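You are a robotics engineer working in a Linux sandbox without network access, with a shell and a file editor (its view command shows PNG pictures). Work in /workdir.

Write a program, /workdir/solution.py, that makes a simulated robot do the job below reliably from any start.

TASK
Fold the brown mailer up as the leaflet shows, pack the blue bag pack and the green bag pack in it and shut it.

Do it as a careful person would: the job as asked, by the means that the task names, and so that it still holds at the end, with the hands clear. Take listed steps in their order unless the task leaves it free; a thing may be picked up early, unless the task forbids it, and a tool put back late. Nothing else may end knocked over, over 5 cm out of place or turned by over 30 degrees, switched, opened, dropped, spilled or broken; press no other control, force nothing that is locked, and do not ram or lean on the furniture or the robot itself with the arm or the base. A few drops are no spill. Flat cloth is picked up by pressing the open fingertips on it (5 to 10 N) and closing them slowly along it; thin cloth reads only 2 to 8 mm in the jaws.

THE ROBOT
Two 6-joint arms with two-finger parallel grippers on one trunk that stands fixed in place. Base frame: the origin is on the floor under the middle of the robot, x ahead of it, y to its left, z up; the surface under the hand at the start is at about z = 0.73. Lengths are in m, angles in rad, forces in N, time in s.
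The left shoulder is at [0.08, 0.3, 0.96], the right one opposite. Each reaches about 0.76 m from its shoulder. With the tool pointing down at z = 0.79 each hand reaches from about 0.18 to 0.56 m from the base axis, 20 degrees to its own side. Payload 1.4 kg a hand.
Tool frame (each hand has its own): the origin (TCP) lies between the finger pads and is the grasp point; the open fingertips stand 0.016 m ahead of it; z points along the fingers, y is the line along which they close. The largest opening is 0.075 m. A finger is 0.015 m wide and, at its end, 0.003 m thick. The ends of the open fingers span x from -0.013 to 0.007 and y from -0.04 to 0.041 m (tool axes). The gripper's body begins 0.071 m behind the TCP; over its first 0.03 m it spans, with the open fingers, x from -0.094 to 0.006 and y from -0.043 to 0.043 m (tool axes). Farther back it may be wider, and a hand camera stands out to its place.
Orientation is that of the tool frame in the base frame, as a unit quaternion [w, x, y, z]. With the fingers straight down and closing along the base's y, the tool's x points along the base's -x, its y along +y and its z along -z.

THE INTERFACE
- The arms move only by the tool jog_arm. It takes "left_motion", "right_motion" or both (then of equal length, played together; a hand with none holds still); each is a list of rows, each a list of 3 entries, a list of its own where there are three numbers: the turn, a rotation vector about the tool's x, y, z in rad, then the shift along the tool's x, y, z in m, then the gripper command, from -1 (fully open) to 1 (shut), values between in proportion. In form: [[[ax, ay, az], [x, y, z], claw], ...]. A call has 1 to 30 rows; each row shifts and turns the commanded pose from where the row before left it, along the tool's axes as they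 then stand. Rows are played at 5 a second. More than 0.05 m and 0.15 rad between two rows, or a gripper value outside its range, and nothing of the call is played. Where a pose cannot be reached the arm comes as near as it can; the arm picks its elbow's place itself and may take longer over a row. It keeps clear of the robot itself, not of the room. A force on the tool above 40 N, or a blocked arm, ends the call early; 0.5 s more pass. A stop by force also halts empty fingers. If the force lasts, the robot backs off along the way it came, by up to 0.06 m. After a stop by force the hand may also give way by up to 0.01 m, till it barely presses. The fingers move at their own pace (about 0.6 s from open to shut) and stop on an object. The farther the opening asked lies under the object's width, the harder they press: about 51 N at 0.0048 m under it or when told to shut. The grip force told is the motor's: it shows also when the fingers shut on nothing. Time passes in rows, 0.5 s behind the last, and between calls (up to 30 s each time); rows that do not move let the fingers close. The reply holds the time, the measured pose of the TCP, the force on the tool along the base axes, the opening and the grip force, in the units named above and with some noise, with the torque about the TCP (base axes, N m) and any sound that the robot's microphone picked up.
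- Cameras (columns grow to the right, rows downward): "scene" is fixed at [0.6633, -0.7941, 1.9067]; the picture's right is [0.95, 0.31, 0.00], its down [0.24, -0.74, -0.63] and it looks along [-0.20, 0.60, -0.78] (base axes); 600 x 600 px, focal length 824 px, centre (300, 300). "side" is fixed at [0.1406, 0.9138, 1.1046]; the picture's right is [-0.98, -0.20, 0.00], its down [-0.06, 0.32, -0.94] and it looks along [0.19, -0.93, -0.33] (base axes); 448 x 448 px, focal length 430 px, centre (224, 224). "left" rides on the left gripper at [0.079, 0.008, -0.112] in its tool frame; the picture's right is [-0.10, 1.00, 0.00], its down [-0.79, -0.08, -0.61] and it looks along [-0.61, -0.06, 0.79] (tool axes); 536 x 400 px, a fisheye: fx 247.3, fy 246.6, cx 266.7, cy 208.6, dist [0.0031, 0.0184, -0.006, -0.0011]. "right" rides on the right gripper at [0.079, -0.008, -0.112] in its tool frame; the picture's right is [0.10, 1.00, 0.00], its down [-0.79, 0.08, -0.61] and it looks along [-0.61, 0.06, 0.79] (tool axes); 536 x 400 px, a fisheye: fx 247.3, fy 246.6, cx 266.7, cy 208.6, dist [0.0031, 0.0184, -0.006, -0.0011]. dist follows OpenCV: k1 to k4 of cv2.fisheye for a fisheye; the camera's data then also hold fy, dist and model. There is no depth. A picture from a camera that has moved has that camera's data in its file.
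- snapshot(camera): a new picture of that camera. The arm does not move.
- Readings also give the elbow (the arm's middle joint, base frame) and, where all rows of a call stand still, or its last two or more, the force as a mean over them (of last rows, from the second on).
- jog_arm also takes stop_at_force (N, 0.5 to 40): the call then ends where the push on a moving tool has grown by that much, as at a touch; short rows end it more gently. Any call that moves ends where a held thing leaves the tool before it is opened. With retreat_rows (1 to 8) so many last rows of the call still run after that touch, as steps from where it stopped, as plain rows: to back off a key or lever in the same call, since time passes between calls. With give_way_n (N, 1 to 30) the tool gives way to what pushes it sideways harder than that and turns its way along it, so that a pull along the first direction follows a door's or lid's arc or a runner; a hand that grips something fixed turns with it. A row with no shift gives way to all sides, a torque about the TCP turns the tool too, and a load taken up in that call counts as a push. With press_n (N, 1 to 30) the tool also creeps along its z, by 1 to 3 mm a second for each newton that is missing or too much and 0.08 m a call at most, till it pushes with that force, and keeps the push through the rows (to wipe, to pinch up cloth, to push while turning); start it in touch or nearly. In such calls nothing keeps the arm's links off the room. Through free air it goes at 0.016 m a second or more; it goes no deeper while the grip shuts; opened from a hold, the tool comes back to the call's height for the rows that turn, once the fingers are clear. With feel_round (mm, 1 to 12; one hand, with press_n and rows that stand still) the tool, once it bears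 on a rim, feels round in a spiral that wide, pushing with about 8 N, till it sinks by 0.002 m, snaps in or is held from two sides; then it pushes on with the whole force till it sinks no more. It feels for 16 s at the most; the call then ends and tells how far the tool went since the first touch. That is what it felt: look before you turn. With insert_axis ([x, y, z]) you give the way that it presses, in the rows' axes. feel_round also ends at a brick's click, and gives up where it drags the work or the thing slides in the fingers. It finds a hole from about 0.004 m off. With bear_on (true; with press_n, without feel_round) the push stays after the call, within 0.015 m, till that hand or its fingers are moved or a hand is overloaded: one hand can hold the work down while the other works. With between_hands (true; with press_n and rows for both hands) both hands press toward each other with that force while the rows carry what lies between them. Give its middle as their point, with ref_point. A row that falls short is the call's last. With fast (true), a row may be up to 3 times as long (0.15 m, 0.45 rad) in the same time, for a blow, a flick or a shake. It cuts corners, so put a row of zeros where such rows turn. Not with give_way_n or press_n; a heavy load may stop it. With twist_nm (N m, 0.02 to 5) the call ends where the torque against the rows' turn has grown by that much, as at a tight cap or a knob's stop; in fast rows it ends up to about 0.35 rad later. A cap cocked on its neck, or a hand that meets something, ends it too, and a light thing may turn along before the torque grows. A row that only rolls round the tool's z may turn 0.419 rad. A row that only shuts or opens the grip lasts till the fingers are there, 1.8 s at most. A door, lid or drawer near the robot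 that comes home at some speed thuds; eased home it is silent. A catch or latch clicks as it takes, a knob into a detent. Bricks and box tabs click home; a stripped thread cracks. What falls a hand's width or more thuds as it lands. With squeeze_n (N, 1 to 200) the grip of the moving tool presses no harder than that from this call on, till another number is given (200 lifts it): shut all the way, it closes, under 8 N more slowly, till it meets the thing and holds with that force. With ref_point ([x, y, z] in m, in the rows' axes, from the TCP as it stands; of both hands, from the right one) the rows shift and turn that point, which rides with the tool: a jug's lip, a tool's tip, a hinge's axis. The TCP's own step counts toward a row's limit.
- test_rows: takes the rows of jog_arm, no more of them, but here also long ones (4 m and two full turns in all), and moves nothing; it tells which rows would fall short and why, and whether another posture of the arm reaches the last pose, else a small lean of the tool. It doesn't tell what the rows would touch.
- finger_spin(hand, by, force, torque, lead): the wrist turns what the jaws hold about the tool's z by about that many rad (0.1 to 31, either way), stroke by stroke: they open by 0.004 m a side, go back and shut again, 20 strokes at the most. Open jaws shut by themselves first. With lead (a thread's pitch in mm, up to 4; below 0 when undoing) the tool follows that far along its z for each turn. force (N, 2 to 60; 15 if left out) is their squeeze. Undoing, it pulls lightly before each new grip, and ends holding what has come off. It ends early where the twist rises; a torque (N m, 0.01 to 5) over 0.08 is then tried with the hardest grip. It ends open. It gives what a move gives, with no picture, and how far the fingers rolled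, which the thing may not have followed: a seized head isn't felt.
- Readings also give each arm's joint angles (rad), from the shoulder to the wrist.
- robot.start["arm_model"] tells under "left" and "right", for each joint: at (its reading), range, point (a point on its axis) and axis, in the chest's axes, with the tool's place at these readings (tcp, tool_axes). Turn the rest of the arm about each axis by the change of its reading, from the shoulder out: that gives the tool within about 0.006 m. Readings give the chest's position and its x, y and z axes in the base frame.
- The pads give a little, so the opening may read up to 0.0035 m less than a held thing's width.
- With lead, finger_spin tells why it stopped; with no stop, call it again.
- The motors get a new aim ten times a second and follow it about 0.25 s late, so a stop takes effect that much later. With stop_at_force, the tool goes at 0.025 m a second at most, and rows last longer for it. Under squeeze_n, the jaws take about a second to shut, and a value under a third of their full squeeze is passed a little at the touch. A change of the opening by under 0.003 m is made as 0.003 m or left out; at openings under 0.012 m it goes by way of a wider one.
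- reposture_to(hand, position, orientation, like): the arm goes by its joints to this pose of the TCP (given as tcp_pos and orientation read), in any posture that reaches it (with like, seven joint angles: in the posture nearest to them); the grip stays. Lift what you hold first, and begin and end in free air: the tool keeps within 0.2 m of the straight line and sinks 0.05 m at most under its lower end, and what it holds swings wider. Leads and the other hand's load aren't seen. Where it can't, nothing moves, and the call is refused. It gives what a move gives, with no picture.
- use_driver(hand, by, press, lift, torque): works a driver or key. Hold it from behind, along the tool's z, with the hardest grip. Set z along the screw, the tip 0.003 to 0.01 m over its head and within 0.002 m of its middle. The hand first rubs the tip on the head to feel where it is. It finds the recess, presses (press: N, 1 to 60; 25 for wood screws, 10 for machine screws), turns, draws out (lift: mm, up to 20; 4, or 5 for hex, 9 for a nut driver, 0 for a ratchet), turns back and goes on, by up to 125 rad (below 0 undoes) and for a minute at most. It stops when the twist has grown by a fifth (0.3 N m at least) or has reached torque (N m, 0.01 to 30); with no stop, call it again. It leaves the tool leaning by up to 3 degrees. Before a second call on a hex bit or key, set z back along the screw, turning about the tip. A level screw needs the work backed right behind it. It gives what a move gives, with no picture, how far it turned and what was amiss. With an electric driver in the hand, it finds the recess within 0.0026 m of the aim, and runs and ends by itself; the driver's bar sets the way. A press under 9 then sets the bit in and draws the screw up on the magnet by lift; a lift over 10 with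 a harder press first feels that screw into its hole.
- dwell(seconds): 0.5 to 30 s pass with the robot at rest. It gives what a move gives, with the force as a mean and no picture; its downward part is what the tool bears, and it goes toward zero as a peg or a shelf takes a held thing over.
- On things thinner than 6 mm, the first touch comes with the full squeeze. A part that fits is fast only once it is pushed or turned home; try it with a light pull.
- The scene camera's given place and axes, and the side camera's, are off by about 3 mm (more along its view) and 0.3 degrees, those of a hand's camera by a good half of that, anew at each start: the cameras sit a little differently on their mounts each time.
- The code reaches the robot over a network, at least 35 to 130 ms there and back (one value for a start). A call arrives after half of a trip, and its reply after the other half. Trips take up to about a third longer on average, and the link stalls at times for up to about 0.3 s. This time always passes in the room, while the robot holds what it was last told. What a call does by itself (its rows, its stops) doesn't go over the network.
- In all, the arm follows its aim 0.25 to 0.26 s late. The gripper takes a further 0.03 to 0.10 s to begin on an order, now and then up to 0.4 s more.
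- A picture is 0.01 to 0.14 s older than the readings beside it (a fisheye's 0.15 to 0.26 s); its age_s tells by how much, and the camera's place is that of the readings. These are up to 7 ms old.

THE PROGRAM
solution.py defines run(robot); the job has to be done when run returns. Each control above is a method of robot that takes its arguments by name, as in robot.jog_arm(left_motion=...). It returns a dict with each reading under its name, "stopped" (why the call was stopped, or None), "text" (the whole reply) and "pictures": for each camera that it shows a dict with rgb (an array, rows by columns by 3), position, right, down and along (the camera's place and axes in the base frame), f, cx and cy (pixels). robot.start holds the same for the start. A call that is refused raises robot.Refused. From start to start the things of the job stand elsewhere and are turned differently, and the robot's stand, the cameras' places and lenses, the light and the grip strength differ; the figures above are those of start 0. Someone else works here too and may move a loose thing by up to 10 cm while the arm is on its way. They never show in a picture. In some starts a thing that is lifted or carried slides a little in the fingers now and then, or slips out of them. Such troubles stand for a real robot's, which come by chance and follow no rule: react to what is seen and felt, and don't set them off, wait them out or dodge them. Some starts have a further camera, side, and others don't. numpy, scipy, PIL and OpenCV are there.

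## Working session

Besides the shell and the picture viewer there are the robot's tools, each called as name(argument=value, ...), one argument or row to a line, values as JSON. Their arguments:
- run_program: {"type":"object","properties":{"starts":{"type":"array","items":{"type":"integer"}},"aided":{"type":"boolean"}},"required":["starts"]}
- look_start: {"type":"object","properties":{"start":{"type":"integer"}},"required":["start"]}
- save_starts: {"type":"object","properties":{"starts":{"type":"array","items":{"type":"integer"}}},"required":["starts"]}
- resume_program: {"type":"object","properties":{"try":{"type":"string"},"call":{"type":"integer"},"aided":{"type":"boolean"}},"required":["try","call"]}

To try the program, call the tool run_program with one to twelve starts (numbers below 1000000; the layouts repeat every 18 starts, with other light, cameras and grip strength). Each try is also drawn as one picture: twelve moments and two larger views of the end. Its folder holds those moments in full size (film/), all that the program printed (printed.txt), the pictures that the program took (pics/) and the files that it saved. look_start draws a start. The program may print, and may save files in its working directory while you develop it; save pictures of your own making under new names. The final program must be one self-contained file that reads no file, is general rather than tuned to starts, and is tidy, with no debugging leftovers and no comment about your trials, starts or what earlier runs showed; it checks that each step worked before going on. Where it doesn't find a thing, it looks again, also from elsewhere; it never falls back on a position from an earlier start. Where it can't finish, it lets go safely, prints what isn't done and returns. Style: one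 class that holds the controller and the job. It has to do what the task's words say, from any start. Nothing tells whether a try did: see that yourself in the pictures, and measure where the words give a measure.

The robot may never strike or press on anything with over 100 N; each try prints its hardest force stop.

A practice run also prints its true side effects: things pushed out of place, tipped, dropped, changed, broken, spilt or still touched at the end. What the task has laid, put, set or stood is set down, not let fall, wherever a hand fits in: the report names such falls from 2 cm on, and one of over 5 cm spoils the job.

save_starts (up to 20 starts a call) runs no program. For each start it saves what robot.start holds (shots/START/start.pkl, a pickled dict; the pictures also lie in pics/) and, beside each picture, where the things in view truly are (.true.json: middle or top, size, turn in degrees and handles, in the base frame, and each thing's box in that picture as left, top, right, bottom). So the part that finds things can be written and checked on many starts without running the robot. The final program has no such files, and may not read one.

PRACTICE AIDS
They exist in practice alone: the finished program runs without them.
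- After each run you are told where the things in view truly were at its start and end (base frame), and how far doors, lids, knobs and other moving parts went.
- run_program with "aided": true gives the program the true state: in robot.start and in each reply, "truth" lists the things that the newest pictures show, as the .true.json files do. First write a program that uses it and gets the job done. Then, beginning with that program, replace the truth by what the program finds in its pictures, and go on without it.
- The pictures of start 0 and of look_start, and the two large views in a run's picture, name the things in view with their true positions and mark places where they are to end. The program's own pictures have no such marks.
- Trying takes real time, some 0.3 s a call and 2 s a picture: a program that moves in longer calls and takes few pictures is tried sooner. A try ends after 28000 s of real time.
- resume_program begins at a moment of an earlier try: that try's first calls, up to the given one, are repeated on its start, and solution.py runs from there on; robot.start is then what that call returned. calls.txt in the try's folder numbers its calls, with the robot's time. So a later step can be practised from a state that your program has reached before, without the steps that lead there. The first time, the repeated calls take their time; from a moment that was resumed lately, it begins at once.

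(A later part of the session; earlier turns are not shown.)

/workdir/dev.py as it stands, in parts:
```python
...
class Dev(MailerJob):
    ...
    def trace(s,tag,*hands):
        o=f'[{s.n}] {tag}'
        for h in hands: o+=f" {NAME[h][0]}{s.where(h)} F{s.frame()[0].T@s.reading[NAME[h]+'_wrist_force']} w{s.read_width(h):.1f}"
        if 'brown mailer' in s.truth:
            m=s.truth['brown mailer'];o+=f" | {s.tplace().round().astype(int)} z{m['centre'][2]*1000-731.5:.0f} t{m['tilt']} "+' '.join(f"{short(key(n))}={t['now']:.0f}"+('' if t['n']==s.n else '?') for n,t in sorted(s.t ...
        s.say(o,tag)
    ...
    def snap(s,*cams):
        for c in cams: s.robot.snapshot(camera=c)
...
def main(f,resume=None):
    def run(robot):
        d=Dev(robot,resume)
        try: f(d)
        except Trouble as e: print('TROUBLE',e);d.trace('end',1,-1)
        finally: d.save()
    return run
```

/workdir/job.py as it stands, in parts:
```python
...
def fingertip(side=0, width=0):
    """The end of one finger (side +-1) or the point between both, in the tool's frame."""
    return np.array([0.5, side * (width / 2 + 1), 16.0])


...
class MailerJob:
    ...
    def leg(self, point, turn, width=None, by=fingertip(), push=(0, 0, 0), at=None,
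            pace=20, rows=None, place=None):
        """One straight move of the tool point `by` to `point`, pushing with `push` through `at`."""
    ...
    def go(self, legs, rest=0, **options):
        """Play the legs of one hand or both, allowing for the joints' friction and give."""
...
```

View /workdir/v/a.png

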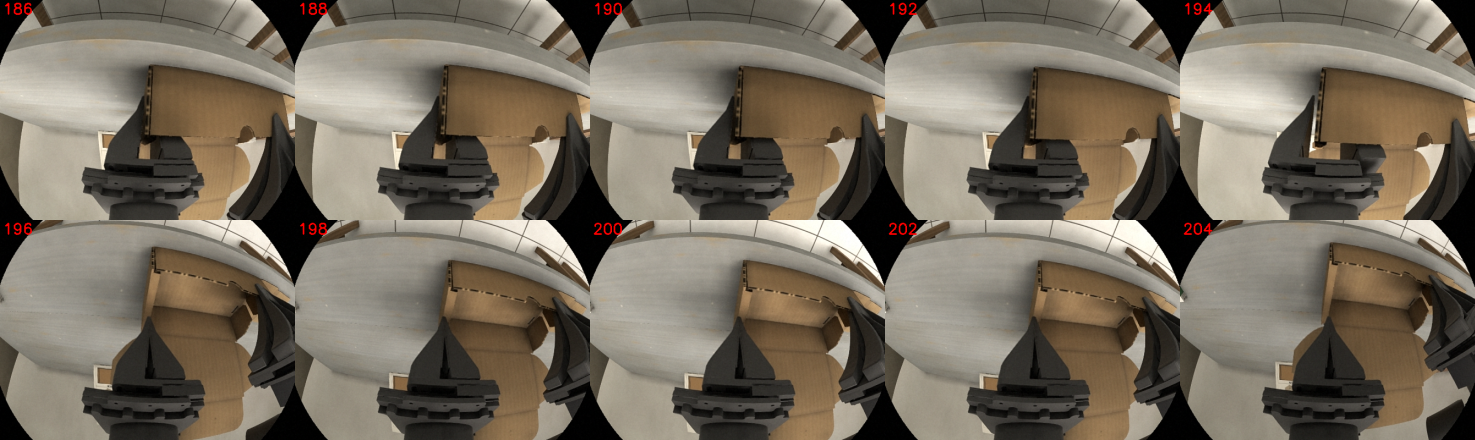

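```bash
cd /workdir
cat > solution.py <<'E'
import sys,os; sys.path.insert(0,'/workdir')
from dev import *
def f(d):
    h=-1;d.mirror=h
    def L(y,z,w,push=(0,0,0),x=-10,p=-36,**k): return d.leg((x,y,z),(0,0,p),w,fingertip(1,max(w,10)),push=push,**k)
    def T(tag): d.snap('right');d.trace(tag,h)
    d.go({h:[L(96,28,38,rows=4),L(96,16,38,rows=6)]},rest=1)
    d.go({h:[L(96,18,0,rows=6)]},rest=1);T('shut')
    d.go({h:[L(96,18,0,rows=2),L(96,8,0,push=(0,0,-16),rows=8)]},rest=2,squeeze_n=8);T('slide')
    for sq in (10,16):
        d.go({h:[L(96,14,24,rows=4),L(96,36,24,rows=4)]},squeeze_n=200);T('open')
        d.go({h:[L(96,34,0,rows=6)]},squeeze_n=sq);T('shut')
        d.go({h:[L(96,30,0,push=(0,0,-12),rows=4)]},rest=1);T('slide')
        d.go({h:[L(96,22,0,push=(0,0,-19),rows=6)]},rest=2);T('slide')
    d.go({h:[L(96,22,30,rows=5)]},rest=3,squeeze_n=200);T('open')
    d.go({h:[L(98,80,30,x=-30),d.leg((0,85,80),(0,0,-20),0)]},rest=1);T('above')
    for F in (4,10,18):
        d.go({h:[d.leg((0,85,62),(0,0,-20),0,push=(0,0,-F),rows=6)]},rest=2);T('press')
    d.go({h:[d.leg((0,88,90),(0,0,-20),0)]},rest=2);T('up')
run=main(f,('042_start16','rolled'))
E
```

```text
(no output)
```

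resume_program(
  try="042_start16",
  call=183,
  aided=true,
)

```text
start 16: the program ran to its end; ended at 626 s after 14 calls; force stops 1, the hardest at 66 N; side effects: order box front is still touched; picture: runs/046_start16/film.png
truly, at the start (base frame, m): brown mailer middle [0.508, -0.143, 0.731], turned 29.0 degrees; blue bag pack middle [0.609, 0.276, 0.738], turned 138.0 degrees; brown mailer inside top [0.506, -0.139, 0.733], turned 29.0 degrees; green bag pack middle [0.58, -0.358, 0.738], turned -87.0 degrees; brown mailer left inner wall middle [0.344, -0.235, 0.731], turned to -0.0 degrees (shut 90.0, open 0.0); brown mailer left front ear middle [0.449, -0.27, 0.731], turned to -0.0 degrees (shut 90.0, open 0.0); brown mailer left wall top middle [0.372, -0.219, 0.731], turned to -0.0 degrees (shut 90.0, open 0.0); brown mailer left outer wall middle [0.401, -0.203, 0.731], turned to -0.0 degrees (shut 90.0, open 0.0)
truly, at the end (base frame, m): brown mailer middle [0.444, 0.003, 0.732], turned -90.0 degrees; blue bag pack middle [0.424, 0.476, 0.738], turned -179.0 degrees; brown mailer inside top [0.448, 0.003, 0.733], turned -90.0 degrees; green bag pack middle [0.439, -0.468, 0.738], turned 179.0 degrees; brown mailer right front ear middle [0.413, -0.087, 0.76], turned to 89.5 degrees (shut 90.0, open 0.0); brown mailer right outer wall middle [0.444, -0.091, 0.762], turned to 89.6 degrees (shut 90.0, open 0.0); brown mailer right inner wall middle [0.444, -0.084, 0.763], turned to 98.9 degrees (shut 90.0, open 0.0); brown mailer right wall top middle [0.443, -0.087, 0.791], turned to 80.3 degrees (shut 90.0, open 0.0); brown mailer left front ear middle [0.413, 0.093, 0.76], turned to 89.3 degrees (shut 90.0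, open 0.0); brown mailer right back ear middle [0.475, -0.087, 0.761], turned to 89.5 degrees (shut 90.0, open 0.0); brown mailer front wall middle [0.389, 0.003, 0.761], turned to 89.9 degrees (shut 90.0, open 0.0); brown mailer left back ear middle [0.474, 0.095, 0.761], turned to 85.0 degrees (shut 90.0, open 0.0); brown mailer left outer wall middle [0.443, 0.126, 0.732], turned to 0.8 degrees (shut 90.0, open 0.0); brown mailer right lid wing middle [0.502, -0.1, 0.844], turned to -0.8 degrees (shut 90.0, open 0.0); brown mailer left wall top middle [0.443, 0.159, 0.733], turned to 0.7 degrees (shut 90.0, open 0.0); brown mailer back wall middle [0.498, 0.003, 0.762], turned to 88.1 degrees (shut 90.0, open 0.0)
truly, parts that move: brown mailer left inner wall turns from 90 (shut) to 0 (open) degrees: -0 at the start, -0 to -0 on the way, -0 at the end; brown mailer left front ear turns from 90 (shut) to 0 (open) degrees: -0 at the start, -0 to 89.3 on the way, 89.3 at the end; brown mailer left wall top turns from 90 (shut) to 0 (open) degrees: -0 at the start, -0 to 0.7 on the way, 0.7 at the end; brown mailer left outer wall turns from 90 (shut) to 0 (open) degrees: -0 at the start, -0 to 0.9 on the way, 0.8 at the end; brown mailer right front ear turns from 90 (shut) to 0 (open) degrees: 89.4 at the start, 89.4 to 89.6 on the way, 89.5 at the end; brown mailer right wall top turns from 90 (shut) to 0 (open) degrees: 94.1 at the start, 67.4 to 94.1 on the way, 80.3 at the end; brown mailer right inner wall turns from 90 (shut) to 0 (open) degrees: 67.6 at the start, 54.7 to 112.6 on the way, 98.9 at the end; brown mailer right outer wall turns from 90 (shut) to 0 (open) degrees: 89.2 at the start, 89.2 to 90.1 on the way, 89.6 at the end
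SOUND 187 heard click, click
STOP 197 stopped in row 2 (right hand): the force on the tool passed its limit at 66 N (the readings are from after the stop); the commanded pose is now the measured one []
TROUBLE stopped in row 2 (right hand): the force on the tool passed its limit at 66 N (the readings are from after the stop); the commanded pose is now the measured one
```

```bash
cd /workdir; cat runs/046_start16/full.txt | cut -c1-200
```

```text
[186] shut r[-4.6 85.9 18.8] F[ 5.4 -5.  -3.8] w8.3 | [445   4   1] z0 t0 back=85 front=90 Lbe=85 Lfe=89 Rbe=90 Rfe=90 Ri=113 Ro=90 Rt=67
[188] slide r[-6.5 87.1 10.1] F[-0.6  0.5 20.8] w9.7 | [445   4   1] z-0 t0 back=88 front=90 Lbe=85 Lfe=89 Rbe=90 Rfe=90 Ri=100 Ro=90 Rt=80
[190] open r[-10.8  81.3  37.2] F[-1.1  0.6 -2.7] w23.7 | [444   3   0] z0 t0 back=88 front=90 Lbe=85 Lfe=89 Rbe=90 Rfe=90 Ri=99 Ro=90 Rt=80
[192] shut r[-11.1  88.   36.5] F[ 3.1 -4.   0.6] w9.2 | [444   3   0] z0 t0 back=88 front=90 Lbe=85 Lfe=89 Rbe=90 Rfe=90 Ri=100 Ro=90 Rt=80
[194] slide r[-11.4  86.   35.9] F[-5.7  1.2 22.6] w9.1 | [444   3   0] z-0 t0 back=88 front=90 Lbe=85 Lfe=89 Rbe=90 Rfe=90 Ri=100 Ro=90 Rt=80
[196] slide r[-15.8  87.1  29.6] F[-8.5  2.6 32.5] w9.1 | [444   3   0] z-0 t0 back=88 front=90 Lbe=85 Lfe=89 Rbe=90 Rfe=90 Ri=100 Ro=90 Rt=80
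[197] end l[-53.1 -51.8  35.7] F[-0.3 -0.6  3.6] w2.5 r[-10.8  91.5  12.1] F[ 3.9  0.4 -2.1] w24.1 | [444   3   0] z0 t0 back=88 front=90 Lbe=85 Lfe=89 Rbe=90 Rfe=90 Ri=99 Ro=90 Rt=80
```

```bash
cd /workdir
cat src/3_survey.py
```

```text
    # ---------------------------------------------------------------------- survey

    def find_room(self, view):
        """How far ahead the leaflet stands, from the brown drawings on it; sets the working depth."""
        grid = plan_grid(4, self.place[0], 1000, 400)
        on_blank = flat_shape((grid - [*self.place[:2], 0]) @ spin(self.place[2]), 25)
        brown = cv2.erode(np.uint8(self.card_map(view, grid) > 0.5), np.ones((3, 3))) & ~on_blank
        rows = np.flatnonzero(np.cumsum(brown.sum(1)) > 12)
        self.limit = grid[rows[0], 0, 0] - 20 if len(rows) else self.blank_middle()[0] + 260
        self.depth = float(np.interp(self.limit, (640, 690, 800, 840), (400, 435, 435, 465)))

    def blank_middle(self):
        return self.place[:2] + spin(self.place[2])[:2] @ BLANK_MIDDLE

    def find_blank(self):
        """Set the flat blank's place from new pictures; if it is hidden, move the arms and look again."""
        for y in (400, 520, 250, 400):
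            views = [self.picture('scene')]
            place, _, share, count = self.fit_place(views, self.search_flat(views), (8, 5, 3, 2, 2))
            self.report('blank', place, share, count)
            if share > 0.6 and count > 100:
                self.place = place
                return views
            self.go({hand: self.free((300, hand * y, 230), (0,)) for hand in NAME}, rest=2)
        raise Trouble('the flat mailer is not found')

    def calibrate(self, hand, turns):
        """Learn an arm's errors from pictures of the blank, taken with the hand in several attitudes."""
        x, y = self.blank_middle()
        x, y = np.clip(x - 20, 340, self.limit - 190), y + hand * 30
        azimuth = np.arctan2(y - hand * 300, x - 80) / DEG
        self.sightings[hand] = []
        for heel, roll, pitch in turns:
            legs = [self.free(np.array([x, y, 100]) - back * spin(azimuth)[:, 0],
                              (azimuth + hand * heel * share, hand * roll * share, pitch), 75)
                    for share in (1, 0.8, 0.6, 0.4) for back in (0, 40, 80, 120, 160)]
            self.go({hand: next((leg for leg in legs if self.ease(hand, leg) > 0.15), legs[-1])}, rest=4)
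            view = self.picture(NAME[hand])
            seen, share, count = self.fit_camera(view, (30, 20, 12, 8, 5, 3, 2, 2) if len(self.sightings[hand]) < 2 else (12, 8, 5, 3, 2, 2))
            self.report('camera', seen.origin - view.origin, rotvec(seen.axes @ view.axes.T) / DEG, share, count)
            if share > 0.6 and count > 60:
                self.sightings[hand].append((view.arm, seen.origin, seen.axes))
                self.refit_arm(hand)
        self.park(hand)
        return len(self.sightings[hand]) > 0.7 * len(turns)

    def refit_arm(self, hand):
        """Fit the arm's errors to its sightings; straight ahead of its shoulder it reads nearly true."""
        ahead = np.array([0.4, hand * 0.3, 0.85])
        q = self.unchain(self.links[hand], ahead, DOWN)

        def misses(error):
            parts = [(error - ERROR_MEAN) / ERROR_SPREAD, (self.true_pose(hand, q, error)[0] - ahead) / 0.004]
            for arm, origin, axes in self.sightings[hand]:
                p, R = self.camera_pose(*arm, error)
                parts += [(p - origin) / 0.7, rotvec(R @ axes.T) / (0.2 * DEG)]
            return np.concatenate(parts)

        for _ in range(2):
            miss, slope = jacobian(misses, self.error[hand], ERROR_SPREAD)
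            self.error[hand] = self.error[hand] - ERROR_SPREAD * np.linalg.lstsq(slope, miss, rcond=None)[0]

    def calibrate_arms(self, turns):
        """Calibrate both arms against the scene camera; repeat it if the blank was moved meanwhile."""
        for _ in range(3):
            before = self.place
            good = [self.calibrate(hand, turns) for hand in NAME]
            self.find_blank()
            if all(good) and np.abs(self.place - before).max() < 2:
                return
        raise Trouble('the hand cameras do not agree with the scene camera')

    def drag_blank(self, goal):
        """Press the blank with both hands and slide it toward `goal`."""
        grid = plan_grid(10, -110, 270, 210).reshape(-1, 3)
        grid = grid[flat_shape(grid, -22)]
        places = np.linspace(self.place, goal, 13)
        halfway = grid @ spin(places[6, 2]).T + [*places[6, :2], 0]
        middle = halfway.mean(0)
        hover, stroke = {}, {}
        for hand in NAME:
            point = grid[np.argmin(np.hypot(1.5 * (halfway[:, 0] - self.depth - 10), halfway[:, 1] - middle[1] - hand * 170))]
            path = [spin(place[2]) @ point + [*place[:2], 3] for place in places]
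            turn, press = (-hand * 65, 0, -25), np.array([0, 0, -8.0])
            hover[hand] = self.free(path[0] + [0, 0, 40], turn, 0)
            stroke[hand] = ([self.spot(path[0], turn, rows=5), self.spot(path[0], turn, push=press, rows=3)] +
                            [self.spot(b, turn, push=press + 4.5 * (b - a) / (np.linalg.norm(b - a) + 0.3), rows=1)
                             for a, b in zip(path, path[1:])] +
                            [self.spot(path[-1], turn, push=press, rows=2), self.spot(path[-1], turn, rows=2),
                             self.spot(path[-1] + [0, 0, 40], turn, rows=3), self.aside(hand)])
        self.go(hover)
        self.go(stroke)

    def align_blank(self):
        """Bring the blank before the robot, its lid ahead and to one side."""
        side = LEFT if wrap(self.place[2]) > 0 else RIGHT
        goal = np.array([self.depth, -side * 40, side * 62])
        outline = np.vstack([points for points, _ in RIMS.values()])
        for _ in range(16):
            turn = wrap(goal[2] - self.place[2])
            if abs(turn) < 5 and np.abs(goal - self.place)[:2].max() < 18:
                self.mirror = side
                return
            heading = self.place[2] + np.clip(turn, -35, 35)
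            shift = goal[:2] + spin(goal[2])[:2] @ BLANK_MIDDLE - self.blank_middle()
            x, y = self.blank_middle() + np.clip(shift, -70, 70) - spin(heading)[:2] @ BLANK_MIDDLE
            x = min(x, max(self.limit, self.depth + 225) - (outline @ spin(heading)[0]).max())
            self.drag_blank((x, y, heading))
            self.find_blank()
        raise Trouble('the mailer cannot be brought before the robot')

    # ----------------------------------------------------------------------- packs

    def find_pack(self, name, hand):
        """Search the table for a pack, first on one hand's side, and return its place."""
        for side, x, y in ((hand, 420, 350), (hand, 290, 400), (hand, 450, 170), (-hand, 420, 350), (-hand, 290, 400)):
            self.go({side: self.free((x, side * y, 200), (0, 0, -8), 75), -side: self.aside(-side)}, rest=3)
            for camera in (NAME[side], 'scene'):
                place, score = self.search_pack(name, self.picture(camera))
                self.report('pack', name, place, score)
                if score > 0.62:
                    return place
        raise Trouble(f'the {name} pack is not found')

    def pack_grasp(self, hand, place):
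        """The easiest attitude in which the jaws lie across a pack, and how easy it is."""
        return max((min(self.ease(hand, self.spot((*place[:2], z), (heel, 0, pitch), 75)) for z in (4, 70)) - abs(pitch) / 200,
                    (wrap(heel), 0, pitch)) for heel in (place[2], place[2] + 180) for pitch in (0, -15, -30))

    def grip_pack(self, name, hand, place, offset=0):
        """Look at a pack from above it and close the jaws on it, `offset` from its middle toward the heel."""
        for _ in range(5):
            ease, turn = self.pack_grasp(hand, place)
            if ease < 0.1:
                self.draw_pack_in(hand, place)
                place = self.find_pack(name, hand)
                continue
            self.go({hand: self.free((*place[:2], 70), turn, 75)}, rest=4)
            seen, score = self.search_pack(name, self.picture(NAME[hand]), place)
            self.report('near', name, seen, score)
            if score < 0.58:
                place = self.find_pack(name, hand)
                continue
            moved, place = np.hypot(*(seen - place)[:2]) > 20, seen
            if moved:
                continue
            turn = (turn[0] + wrap(2 * (place[2] - turn[0])) / 2, *turn[1:])
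            point = np.r_[place[:2], 0] + spin(turn[0])[:, 0] * offset
            self.go({hand: [self.spot(point + [0, 0, 35], turn), self.spot(point + [0, 0, 5], turn, pace=7)]}, rest=1)
            self.go({hand: self.spot(point + [0, 0, 5], turn, 0, rows=7)}, squeeze_n=10)
            self.trace('gripped', hand)
            if 45 < self.read_width(hand) < 60:
                return point, turn
            self.go({hand: [self.spot(point + [0, 0, 5], turn, 75, rows=4), self.spot(point + [0, 0, 70], turn)]})
        raise Trouble(f'the {name} pack cannot be gripped')

    def draw_pack_in(self, hand, place):
        """Slide a pack that lies too far for a grip toward the shoulder, with the fingertips on it."""
        heel = np.arctan2(place[1] - hand * 300, place[0] - 80) / DEG
        turn, top, pull = (heel, 0, -40), np.r_[place[:2], 17], -spin(heel)[:, 0]
        self.go({hand: self.free(top + [0, 0, 40], turn, 0)})
        self.go({hand: [self.spot(top, turn, pace=7), self.spot(top, turn, push=(0, 0, -5), rows=3),
                        self.spot(top + 70 * pull, turn, push=2 * pull - [0, 0, 5], pace=10),
                        self.spot(top + 70 * pull + [0, 0, 60], turn)]})

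    def move_pack_aside(self, name, hand):
        """Lay a pack well to the side, where the folding does not reach it."""
        place = self.find_pack(name, hand)
        hand = LEFT if place[1] > 0 else RIGHT
        goal = np.array([self.depth - 25, hand * 470, 0])
        if any(np.hypot(*(goal - other)[:2]) < 130 for other in self.packs.values()):
            goal += [120, -hand * 40, 0]
        for _ in range(3):
            if abs(place[1]) > 400 and place[0] < goal[0] + 60:
                self.packs[name] = place
                return
            point, turn = self.grip_pack(name, hand, place)
            final = (0, 0, turn[2])
            self.go({hand: [self.spot(point + [0, 0, 15], turn, push=(0, 0, 0.5)), self.spot(goal + [0, 0, 15], final, push=(0, 0, 0.5)),
                            self.spot(goal + [0, 0, 4], final, pace=7)]}, rest=1)
            self.trace('aside', hand)
            self.go({hand: [self.spot(goal + [0, 0, 4], final, 75, rows=4), self.spot(goal + [0, 0, 70], final)]},
                    rest=3, squeeze_n=200)
            place, score = self.search_pack(name, self.picture(NAME[hand]), goal * [1, 1, 0])
            self.report('laid', name, place, score)
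            if score < 0.58:
                place = self.find_pack(name, hand)
        raise Trouble(f'the {name} pack cannot be moved aside')

    def prepare(self):
        self.park(LEFT, RIGHT)
        self.find_room(self.find_blank()[0])
        self.calibrate_arms(SURVEY_TURNS[:3])
        self.move_pack_aside('blue', LEFT)
        self.move_pack_aside('green', RIGHT)
        self.park(LEFT, RIGHT)
        self.find_blank()
        self.align_blank()
        self.calibrate_arms(SURVEY_TURNS)
```

```bash
cd /workdir; cat src/2_sight.py; cat dry.py; cat feas.py
```

```text
    # ----------------------------------------------------------------------- sight

    def picture(self, camera):
        """A picture with its camera's pose, its colours as shares of brightness, and what blocks it."""
        lens = self.robot.snapshot(camera=camera)['pictures'][camera]
        rgb = cv2.GaussianBlur(lens['rgb'].astype(np.float32), (0, 0), 0.7)
        total = rgb.sum(2) + 40
        view = SimpleNamespace(lens=lens, light=total / 3, tint=rgb / total[..., None],
                               warmth=(rgb[..., 0] - rgb[..., 2]) / total,
                               origin=(np.array(lens['position']) - [0, 0, TABLE]) * 1000,
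                               axes=np.array([lens['right'], lens['down'], lens['along']]).T)
        for hand, name in NAME.items():
            if name == camera:
                p, R = self.read_pose(hand)
                q = self.read_joints(hand)
                view.arm = hand, q, self.target[hand] - q, R.T @ (lens['position'] - p), R.T @ view.axes
                view.origin, view.axes = self.camera_pose(*view.arm)
        balls = np.vstack([self.balls(hand, self.read_joints(hand), self.read_width(hand)) for hand in NAME])
        view.balls = balls[np.linalg.norm(balls[:, :3] - view.origin, axis=1) > balls[:, 3] + 5]
        return view

    def camera_pose(self, hand, q, lag, offset, axes, error=None):
        e = self.error[hand] if error is None else error
        p, R = self.sensed_pose(hand, q, lag, e)
        return (p + R @ (offset + axes @ e[12:15]) - [0, 0, TABLE]) * 1000, R @ axes @ rot(e[15:18])

    @staticmethod
    def blocked(origin, balls, points):
        """Which points the arms or the robot's stand hide from a camera at `origin`."""
        rays = points - origin
        length = np.linalg.norm(rays, axis=-1, keepdims=True)
        along = np.clip(rays / length @ (balls[:, :3] - origin).T, 0, None)
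        hidden = (((balls[:, :3] - origin) ** 2).sum(1) - along ** 2 < (balls[:, 3] + 3) ** 2).any(-1)
        for height in (50, 90, 130):
            level = origin + rays * np.clip((height - origin[2]) / np.minimum(rays[..., 2:], -1), 0, 1)
            hidden |= (level[..., 0] < 175) & (np.abs(level[..., 1]) < 440)
        return hidden

    def plan_view(self, view, grid, image):
        """An image's values at the points of a grid, less their median; NaN where they are hidden."""
        pixels = project(view, grid)
        values = sample(image, pixels)
        hidden = self.blocked(view.origin, view.balls, grid) | ~(sample(view.light, pixels) > 30)
        values[hidden] = np.nan
        return values if hidden.all() else values - np.nanmedian(values, axis=(0, 1))

    def card_map(self, view, grid):
        """+1 where a grid point shows brown card, -1 where it does not, 0 where it is not seen."""
        warmth = self.plan_view(view, grid, view.warmth)
        if np.isnan(warmth).all():
            return np.zeros(warmth.shape, np.float32)
        return np.nan_to_num(np.clip((warmth - np.nanpercentile(warmth, 25) - 0.075) / 0.025, -1, 1))

    @staticmethod
    def rims(place, angles):
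        """Points along all panels' edges in the base frame, with their outward and face normals."""
        turn, parts = spin(place[2]), []
        for name, (R, t) in panel_poses(angles).items():
            points, outward = RIMS[name]
            R = turn @ R
            parts.append((points @ R.T + turn @ t + [*place[:2], 0], outward @ R.T, np.tile(R[:, 2], (len(points), 1))))
        return [np.vstack(part) for part in zip(*parts)]

    def find_edges(self, view, place, angles, reach):
        """Where the outline that the mailer should show against the table is really seen."""
        points, outward, face = self.rims(place, angles)
        eye = view.origin - points
        shift = -1.5 * np.sign((eye * outward).sum(1) * (eye * face).sum(1))[:, None]
        middle, pixels = project(view, points), project(view, points + shift * face)
        along = project(view, points + np.cross(face, outward)) - middle
        normal = along[:, ::-1] * [1, -1] / (np.linalg.norm(along, axis=1, keepdims=True) + 1e-9)
        normal *= np.sign(((project(view, points + outward) - middle) * normal).sum(1, keepdims=True))
        cover = np.zeros(view.light.shape, np.float32)
        for polygon in np.split(middle, np.cumsum([len(rim[0]) for rim in RIMS.values()])[:-1]):
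            cv2.fillPoly(cover, [np.clip(polygon * 8, -1e5, 1e5).astype(np.int32)], 1, shift=3)
        gap = np.maximum(3 * view.lens['f'] / np.linalg.norm(eye, axis=1), 2)[:, None, None] * [[1], [1.6], [2.2]]
        clear = (sample(cover, pixels[:, None] + normal[:, None] * gap) < 0.5).all(1)
        index = np.flatnonzero(clear & outward.any(1) & ~self.blocked(view.origin, view.balls, points))
        if not len(index):
            return index, shift[index], pixels[index], normal[index], np.zeros(0, bool)
        pixels, normal = pixels[index], normal[index]
        steps = np.arange(-reach - 1.5, reach + 1.6, 0.5)
        lines = pixels[:, None] + normal[:, None] * steps[:, None]
        warmth, light = sample(view.warmth, lines), sample(view.light, lines)
        drop = np.nan_to_num(warmth[:, :-4] - warmth[:, 4:]) * (light[:, 4:] > 35)
        peak = drop[:, 1:-1].argmax(1) + 1
        before, top, after = (drop[np.arange(len(peak)), peak + i] for i in (-1, 0, 1))
        offset = steps[peak + 2] + np.clip((before - after) / np.minimum(before - 2 * top + after, -1e-6) / 4, -0.5, 0.5)
        return index, shift[index], pixels + normal * offset[:, None], normal, top > 0.03

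    def fit_outline(self, scene, spread, reaches):
        """Fit the variables of `scene`, which gives views, place and angles, to the edges seen.

        Returns the variables, the share of the outline that agrees, and its length in points."""
        x = np.zeros(len(spread))
        for reach in reaches:
            views, place, angles = scene(x)
            edges = [self.find_edges(view, place, angles, reach) for view in views]
            strong = np.concatenate([edge[4] for edge in edges])

            def misses(x):
                views, place, angles = scene(x)
                points, _, face = self.rims(place, angles)
                return np.concatenate([((project(view, points[index] + shift * face[index]) - seen) * normal).sum(1)
                                       for view, (index, shift, seen, normal, _) in zip(views, edges)])

            miss, slope = jacobian(misses, x, spread)
            prior, step = 1 + reach ** 2 / 10, np.zeros(len(x))
            for _ in range(4):
                weighted = slope.T * strong / (1 + ((miss + slope @ step) / max(0.6, reach / 5)) ** 2)
                step = -np.linalg.solve(weighted @ slope + prior * np.eye(len(x)), weighted @ miss + prior * x / spread)
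            x = x + step * spread
        agree = strong & (np.abs(misses(x)) < 1.5)
        return x, agree.sum() / max(len(agree), 1), len(agree)

    def fit_place(self, views, place, reaches, loose=()):
        """Refine the mailer's place, and the angles of the `loose` panels."""
        def scene(x):
            return views, place + x[:3], {**self.angle, **{n: self.angle[n] + d for n, d in zip(loose, x[3:])}}

        x, share, count = self.fit_outline(scene, np.array([10, 10, 4] + [5] * len(loose), float), reaches)
        return (*scene(x)[1:], share, count)

    @staticmethod
    def search(grid, layers, turns):
        """Best place and turn for square patterns on their maps, and its share of the top score."""
        size = len(layers[0][1])
        best = (-np.inf,)
        for turn in turns:
            matrix = cv2.getRotationMatrix2D((size // 2, size // 2), float(turn), 1)
            scores = sum(cv2.matchTemplate(np.float32(image), cv2.warpAffine(np.float32(pattern), matrix, (size, size)),
                                           cv2.TM_CCORR) for image, pattern in layers)
            _, score, _, (column, row) = cv2.minMaxLoc(scores)
            best = max(best, (score, *grid[row + size // 2, column + size // 2, :2], turn))
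        return np.array(best[1:], float), best[0] / sum(np.abs(pattern).sum() for _, pattern in layers)

    def search_flat(self, views):
        """The place at which the flat blank best covers the card seen in the views."""
        grid, patch = plan_grid(6, -150, 1050, 600), plan_grid(6, -300, 301, 300)
        card = sum(self.card_map(view, grid) for view in views)
        return self.search(grid, [(card, flat_shape(patch) * 2.0 - flat_shape(patch, 30))], range(-180, 180, 4))[0]

    def search_pack(self, name, view, near=None):
        """A pack's place and how well it matches: a coloured band between two white ends."""
        if near is None:
            step, grid, turns = 4, plan_grid(4, 80, 850, 680, 13), range(0, 180, 6)
        else:
            step, turns = 1.5, near[2] + np.arange(-20, 21, 2)
            grid = plan_grid(step, -130, 130, 130, 17) + [*near[:2], 0]
        strength = self.plan_view(view, grid, view.tint) @ PACK_TINT[name]
        colour = np.nan_to_num(np.clip((strength - 0.035) / 0.015, -1, 1))
        white = np.nan_to_num(np.clip(self.plan_view(view, grid, np.log(view.light)) / 0.3, -1, 1))
        x, y, _ = np.abs(np.moveaxis(plan_grid(step, -72, 73, 72), -1, 0))
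        band, ring, ends = (x < 38) & (y < 27.5), (x < 46) & (y < 35), (x > 40) & (x < 56) & (y < 26)
        return self.search(grid, [(colour, band * 2.0 - ring), (white, ends * 0.7)], turns)

    def fit_camera(self, view, reaches):
        """The view as it must have been taken for the mailer to lie at its known place."""
        def scene(x):
            turn, moved = rot(x[3:] * DEG), SimpleNamespace(**vars(view))
            moved.origin, moved.axes = view.origin + x[:3], turn @ view.axes
            moved.balls = np.c_[(view.balls[:, :3] - view.origin) @ turn.T + moved.origin, view.balls[:, 3]]
            return [moved], self.place, self.angle

        x, share, count = self.fit_outline(scene, np.array([15, 15, 10, 4, 4, 4.0]), reaches)
        return scene(x)[0][0], share, count
"""dry run of solution.py: reach and clearances. dry.py [-v] [view indices]"""
import sys,build,types,pickle,cv2
import dev
from dev import *
from model import hand as handcloud,_cyl,draw,cKDTree
import model
OLD={'front':'fw','back':'bw','lid':'l','tuck':'tf'}
def oldang(a): return {(OLD.get(k) or (k if isinstance(k,str) else 'lr'[k[1]<0]+{'front ear':'fe','back ear':'be','outer':'ow','top':'wt','inner':'iw','wing':'lW'}[k[0]])):v for k,v in a.items()}
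def armcloud(s,h,q):
    p,R,P,A=s.chain(s.links[h],q);P=P*1000;c=p*1000+R@[-44,0,-167];o=P[4]-c;o/=np.linalg.norm(o)
    return np.vstack([_cyl(c+o*25,c+o*95,33,10),_cyl(P[3]-A[3]*38,P[3]+A[3]*38,33,10),_cyl(P[3],c+o*45,25,10),_cyl(P[2]+(P[3]-P[2])*.2,P[3],32,12),_cyl(P[1],P[2],35,14)])/1000
def cloud(s,h,nominal=False):
    q=(s.target if nominal else s.aim)[h];p0,R0=s.chain(s.links[h],q)[:2];p,R=(p0,R0) if nominal else s.true_pose(h,q)
    return np.vstack([handcloud(NAME[h],s.width[h])@R.T+p,(armcloud(s,h,q)-p0)@R0@R.T+p])
NF=2*len(model.FING);LOG=[];W={}
lead0=Dev.lead
def lead(s,h,*a):
    o=lead0(s,h,*a);W['i']=W.get('i',0)+1
    def low(k,v): W[k]=min(W.get(k,(9e9,)),v)
    lo,hi=s.links[h]['range'].T;m=np.minimum(s.aim[h]-lo,hi-s.aim[h]);low('lim',(round(m.min(),2),NAME[h][0],int(m.argmin())+1,W['i']))
    for nom in(False,True):
        a,b=cloud(s,h,nom),cloud(s,-h,nom);low('hands',(round(min(cKDTree(a).query(b[::2],distance_upper_bound=0.08)[0].min(),.08)*1000),W['i']))
        P=a[:-550];low('slab',(round(1000*np.linalg.norm(np.c_[P[:,0]-.166,np.abs(P[:,2]-.82)-.035,np.abs(P[:,1])-.43].clip(0),axis=1).min()),W['i']))
        if not nom: low('body',(round(a[NF:,2].min()*1000-730),W['i']));low('tips',(round(a[:NF,2].min()*1000-730),W['i']));low('far',(-round(a[a[:,2]<.95,0].max(initial=0)*1000),))
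    if getattr(s,'watch',None):
        m,s.mirror=s.mirror,1;R,t=s.frame();s.mirror=m;c=(cloud(s,h)-t)@R*1000;c=c[np.abs(c).max(1)<300]
        if len(c):
            g=model.gap(np.c_[-c[:,1],c[:,0],c[:,2]-1.5],oldang(s.angle));n=min(s.watch,key=g.get);low('card',(round(g[n]),n,NAME[h][0],W['i']))
    return o
def send(s,rows,options):
    s.n+=1
    for h in rows:
        q=np.zeros(7);q[JOINTS]=s.aim[h];s.reading[NAME[h]+'_joint angles']=q;s.reading[NAME[h]+'_grip_width']=max(s.width[h],2.5)/1000
    if W and ('-v' in sys.argv or W['hands'][0]<25 or W['lim'][0]<.2 or W['slab'][0]<25 or W['body'][0]<10 or W['tips'][0]<2 or W.get('card',(99,))[0]<10): print(f'  call {s.n} ({W.pop("i")}):',*[f'{k} {" ".join(map(str,v))};' for k,v in W.items()])
    W.clear()
def view(s,ang={},title='',tilt=0,**k):
    m,s.mirror=s.mirror,1;R,t=s.frame();s.mirror=m;ang=oldang({**s.angle,**ang});C=[(cloud(s,h)-t)@R*1000 for h in(1,-1)]
    if tilt: C=[(c-[-54,0,0])@rot([0,-tilt*DEG,0])+[-54,0,0] for c in C]
    for h,c in zip('lr',C):
        g=model.gap(np.c_[-c[:,1],c[:,0],c[:,2]-1.5],ang);g={n:round(float(v),1) for n,v in g.items() if v<10}
        if g: print('  view',len(LOG),title,h,g)
    LOG.append(draw(ang,C,title=title,**k))
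Dev.say=lambda *a:None;Dev.lead=lead;Dev.send=send;Dev.view=view;Dev.DRY=True
Dev.trace=lambda s,t,*a:'-v' in sys.argv and print(s.n,t);Dev.mark=Dev.save=Dev.snap=lambda s,*a:None;Dev.cheat=lambda s,*a:None
Dev.wait=lambda s,t:setattr(s,'n',s.n+1)
class Rb:
    start=dict(pickle.load(open('shots/14/start.pkl','rb')));start.pop('truth',None);Refused=Exception
import solution
solution.run(Rb)
if LOG:
    a=[int(x) for x in sys.argv[1:] if x.isdigit()] or range(min(3,len(LOG)))
    cv2.imwrite('v/a.png',np.vstack([LOG[i] for i in a]))
"""static feasibility on the job class"""
import build,pickle,itertools
from job import *
from model import hand as handcloud,_cyl,cKDTree
import model
np.set_printoptions(precision=2,suppress=True,linewidth=200)
class Rb: start=pickle.load(open('/workdir/shots/14/start.pkl','rb'))
d=MailerJob(Rb)
HC={}
def hc(h,w):
    k=(h,round(w))
    if k not in HC: HC[k]=handcloud(NAME[h],round(w))[::3]
    return HC[k]
def q_of(h,leg): return d.angles_for(h,leg['p']-leg['R']@leg['by'],leg['R'])
def balls(h,q):
    p,R,P,A=d.chain(d.links[h],q);c=p+R@[-.044,0,-.167];o=P[4]-c;o/=np.linalg.norm(o)
    seg=lambda a,b,r,n:np.c_[np.linspace(a,b,n),np.full(n,r)]
    return np.vstack([seg(c+o*.03,c+o*.075,.036,2),seg(P[3]-A[3]*.02,P[3]+A[3]*.02,.036,2),seg(P[3],c+o*.045,.025,3),seg(P[2]+(P[3]-P[2])*.2,P[3],.032,6),seg(P[1],P[2],.035,5)])
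def body(h,leg):
    q=q_of(h,leg);p,R=d.chain(d.links[h],q)[:2];C=hc(h,leg['width'] or 0)@R.T+p
    return q,np.vstack([np.c_[C,np.zeros(len(C))],balls(h,q)])
def slabgap(B): return 1000*(np.linalg.norm(np.c_[B[:,0]-.166,np.abs(B[:,2]-.82)-.035,np.abs(B[:,1])-.43].clip(0),axis=1)-B[:,3])[:-5].min()
def quick(h,leg): return d.slack(h,q_of(h,leg))
def which(h,q):
    lo,hi=d.links[h]['range'].T;m=np.minimum(q-lo,hi-q);return int(m.argmin())+1
def check(h,leg):
    q,B=body(h,leg);nf=2*len(model.FING)//3
    low=B[B[:,2]-B[:,3]<.93]
    return dict(lim=d.slack(h,q),j=which(h,q),slab=slabgap(B),table=1000*(B[nf:,2]-B[nf:,3]).min()-730,far=1000*(low[:,0]+low[:,3]-(low[:,2]-.73)*.36).max(initial=0),B=B)
def apart(A,B):
    best=1
    for r in np.unique(A[:,3]):
        t=cKDTree(A[A[:,3]==r,:3]);best=min(best,(t.query(B[:,:3])[0]-B[:,3]-r).min())
    return best*1000
def worst(h,legs):
    c=[check(h,l) for l in legs];k=min(c,key=lambda x:x['lim'])
    return dict(lim=round(k['lim'],2),j=k['j'],slab=round(min(x['slab'] for x in c)),table=round(min(x['table'] for x in c)),far=round(max(x['far'] for x in c)))
```

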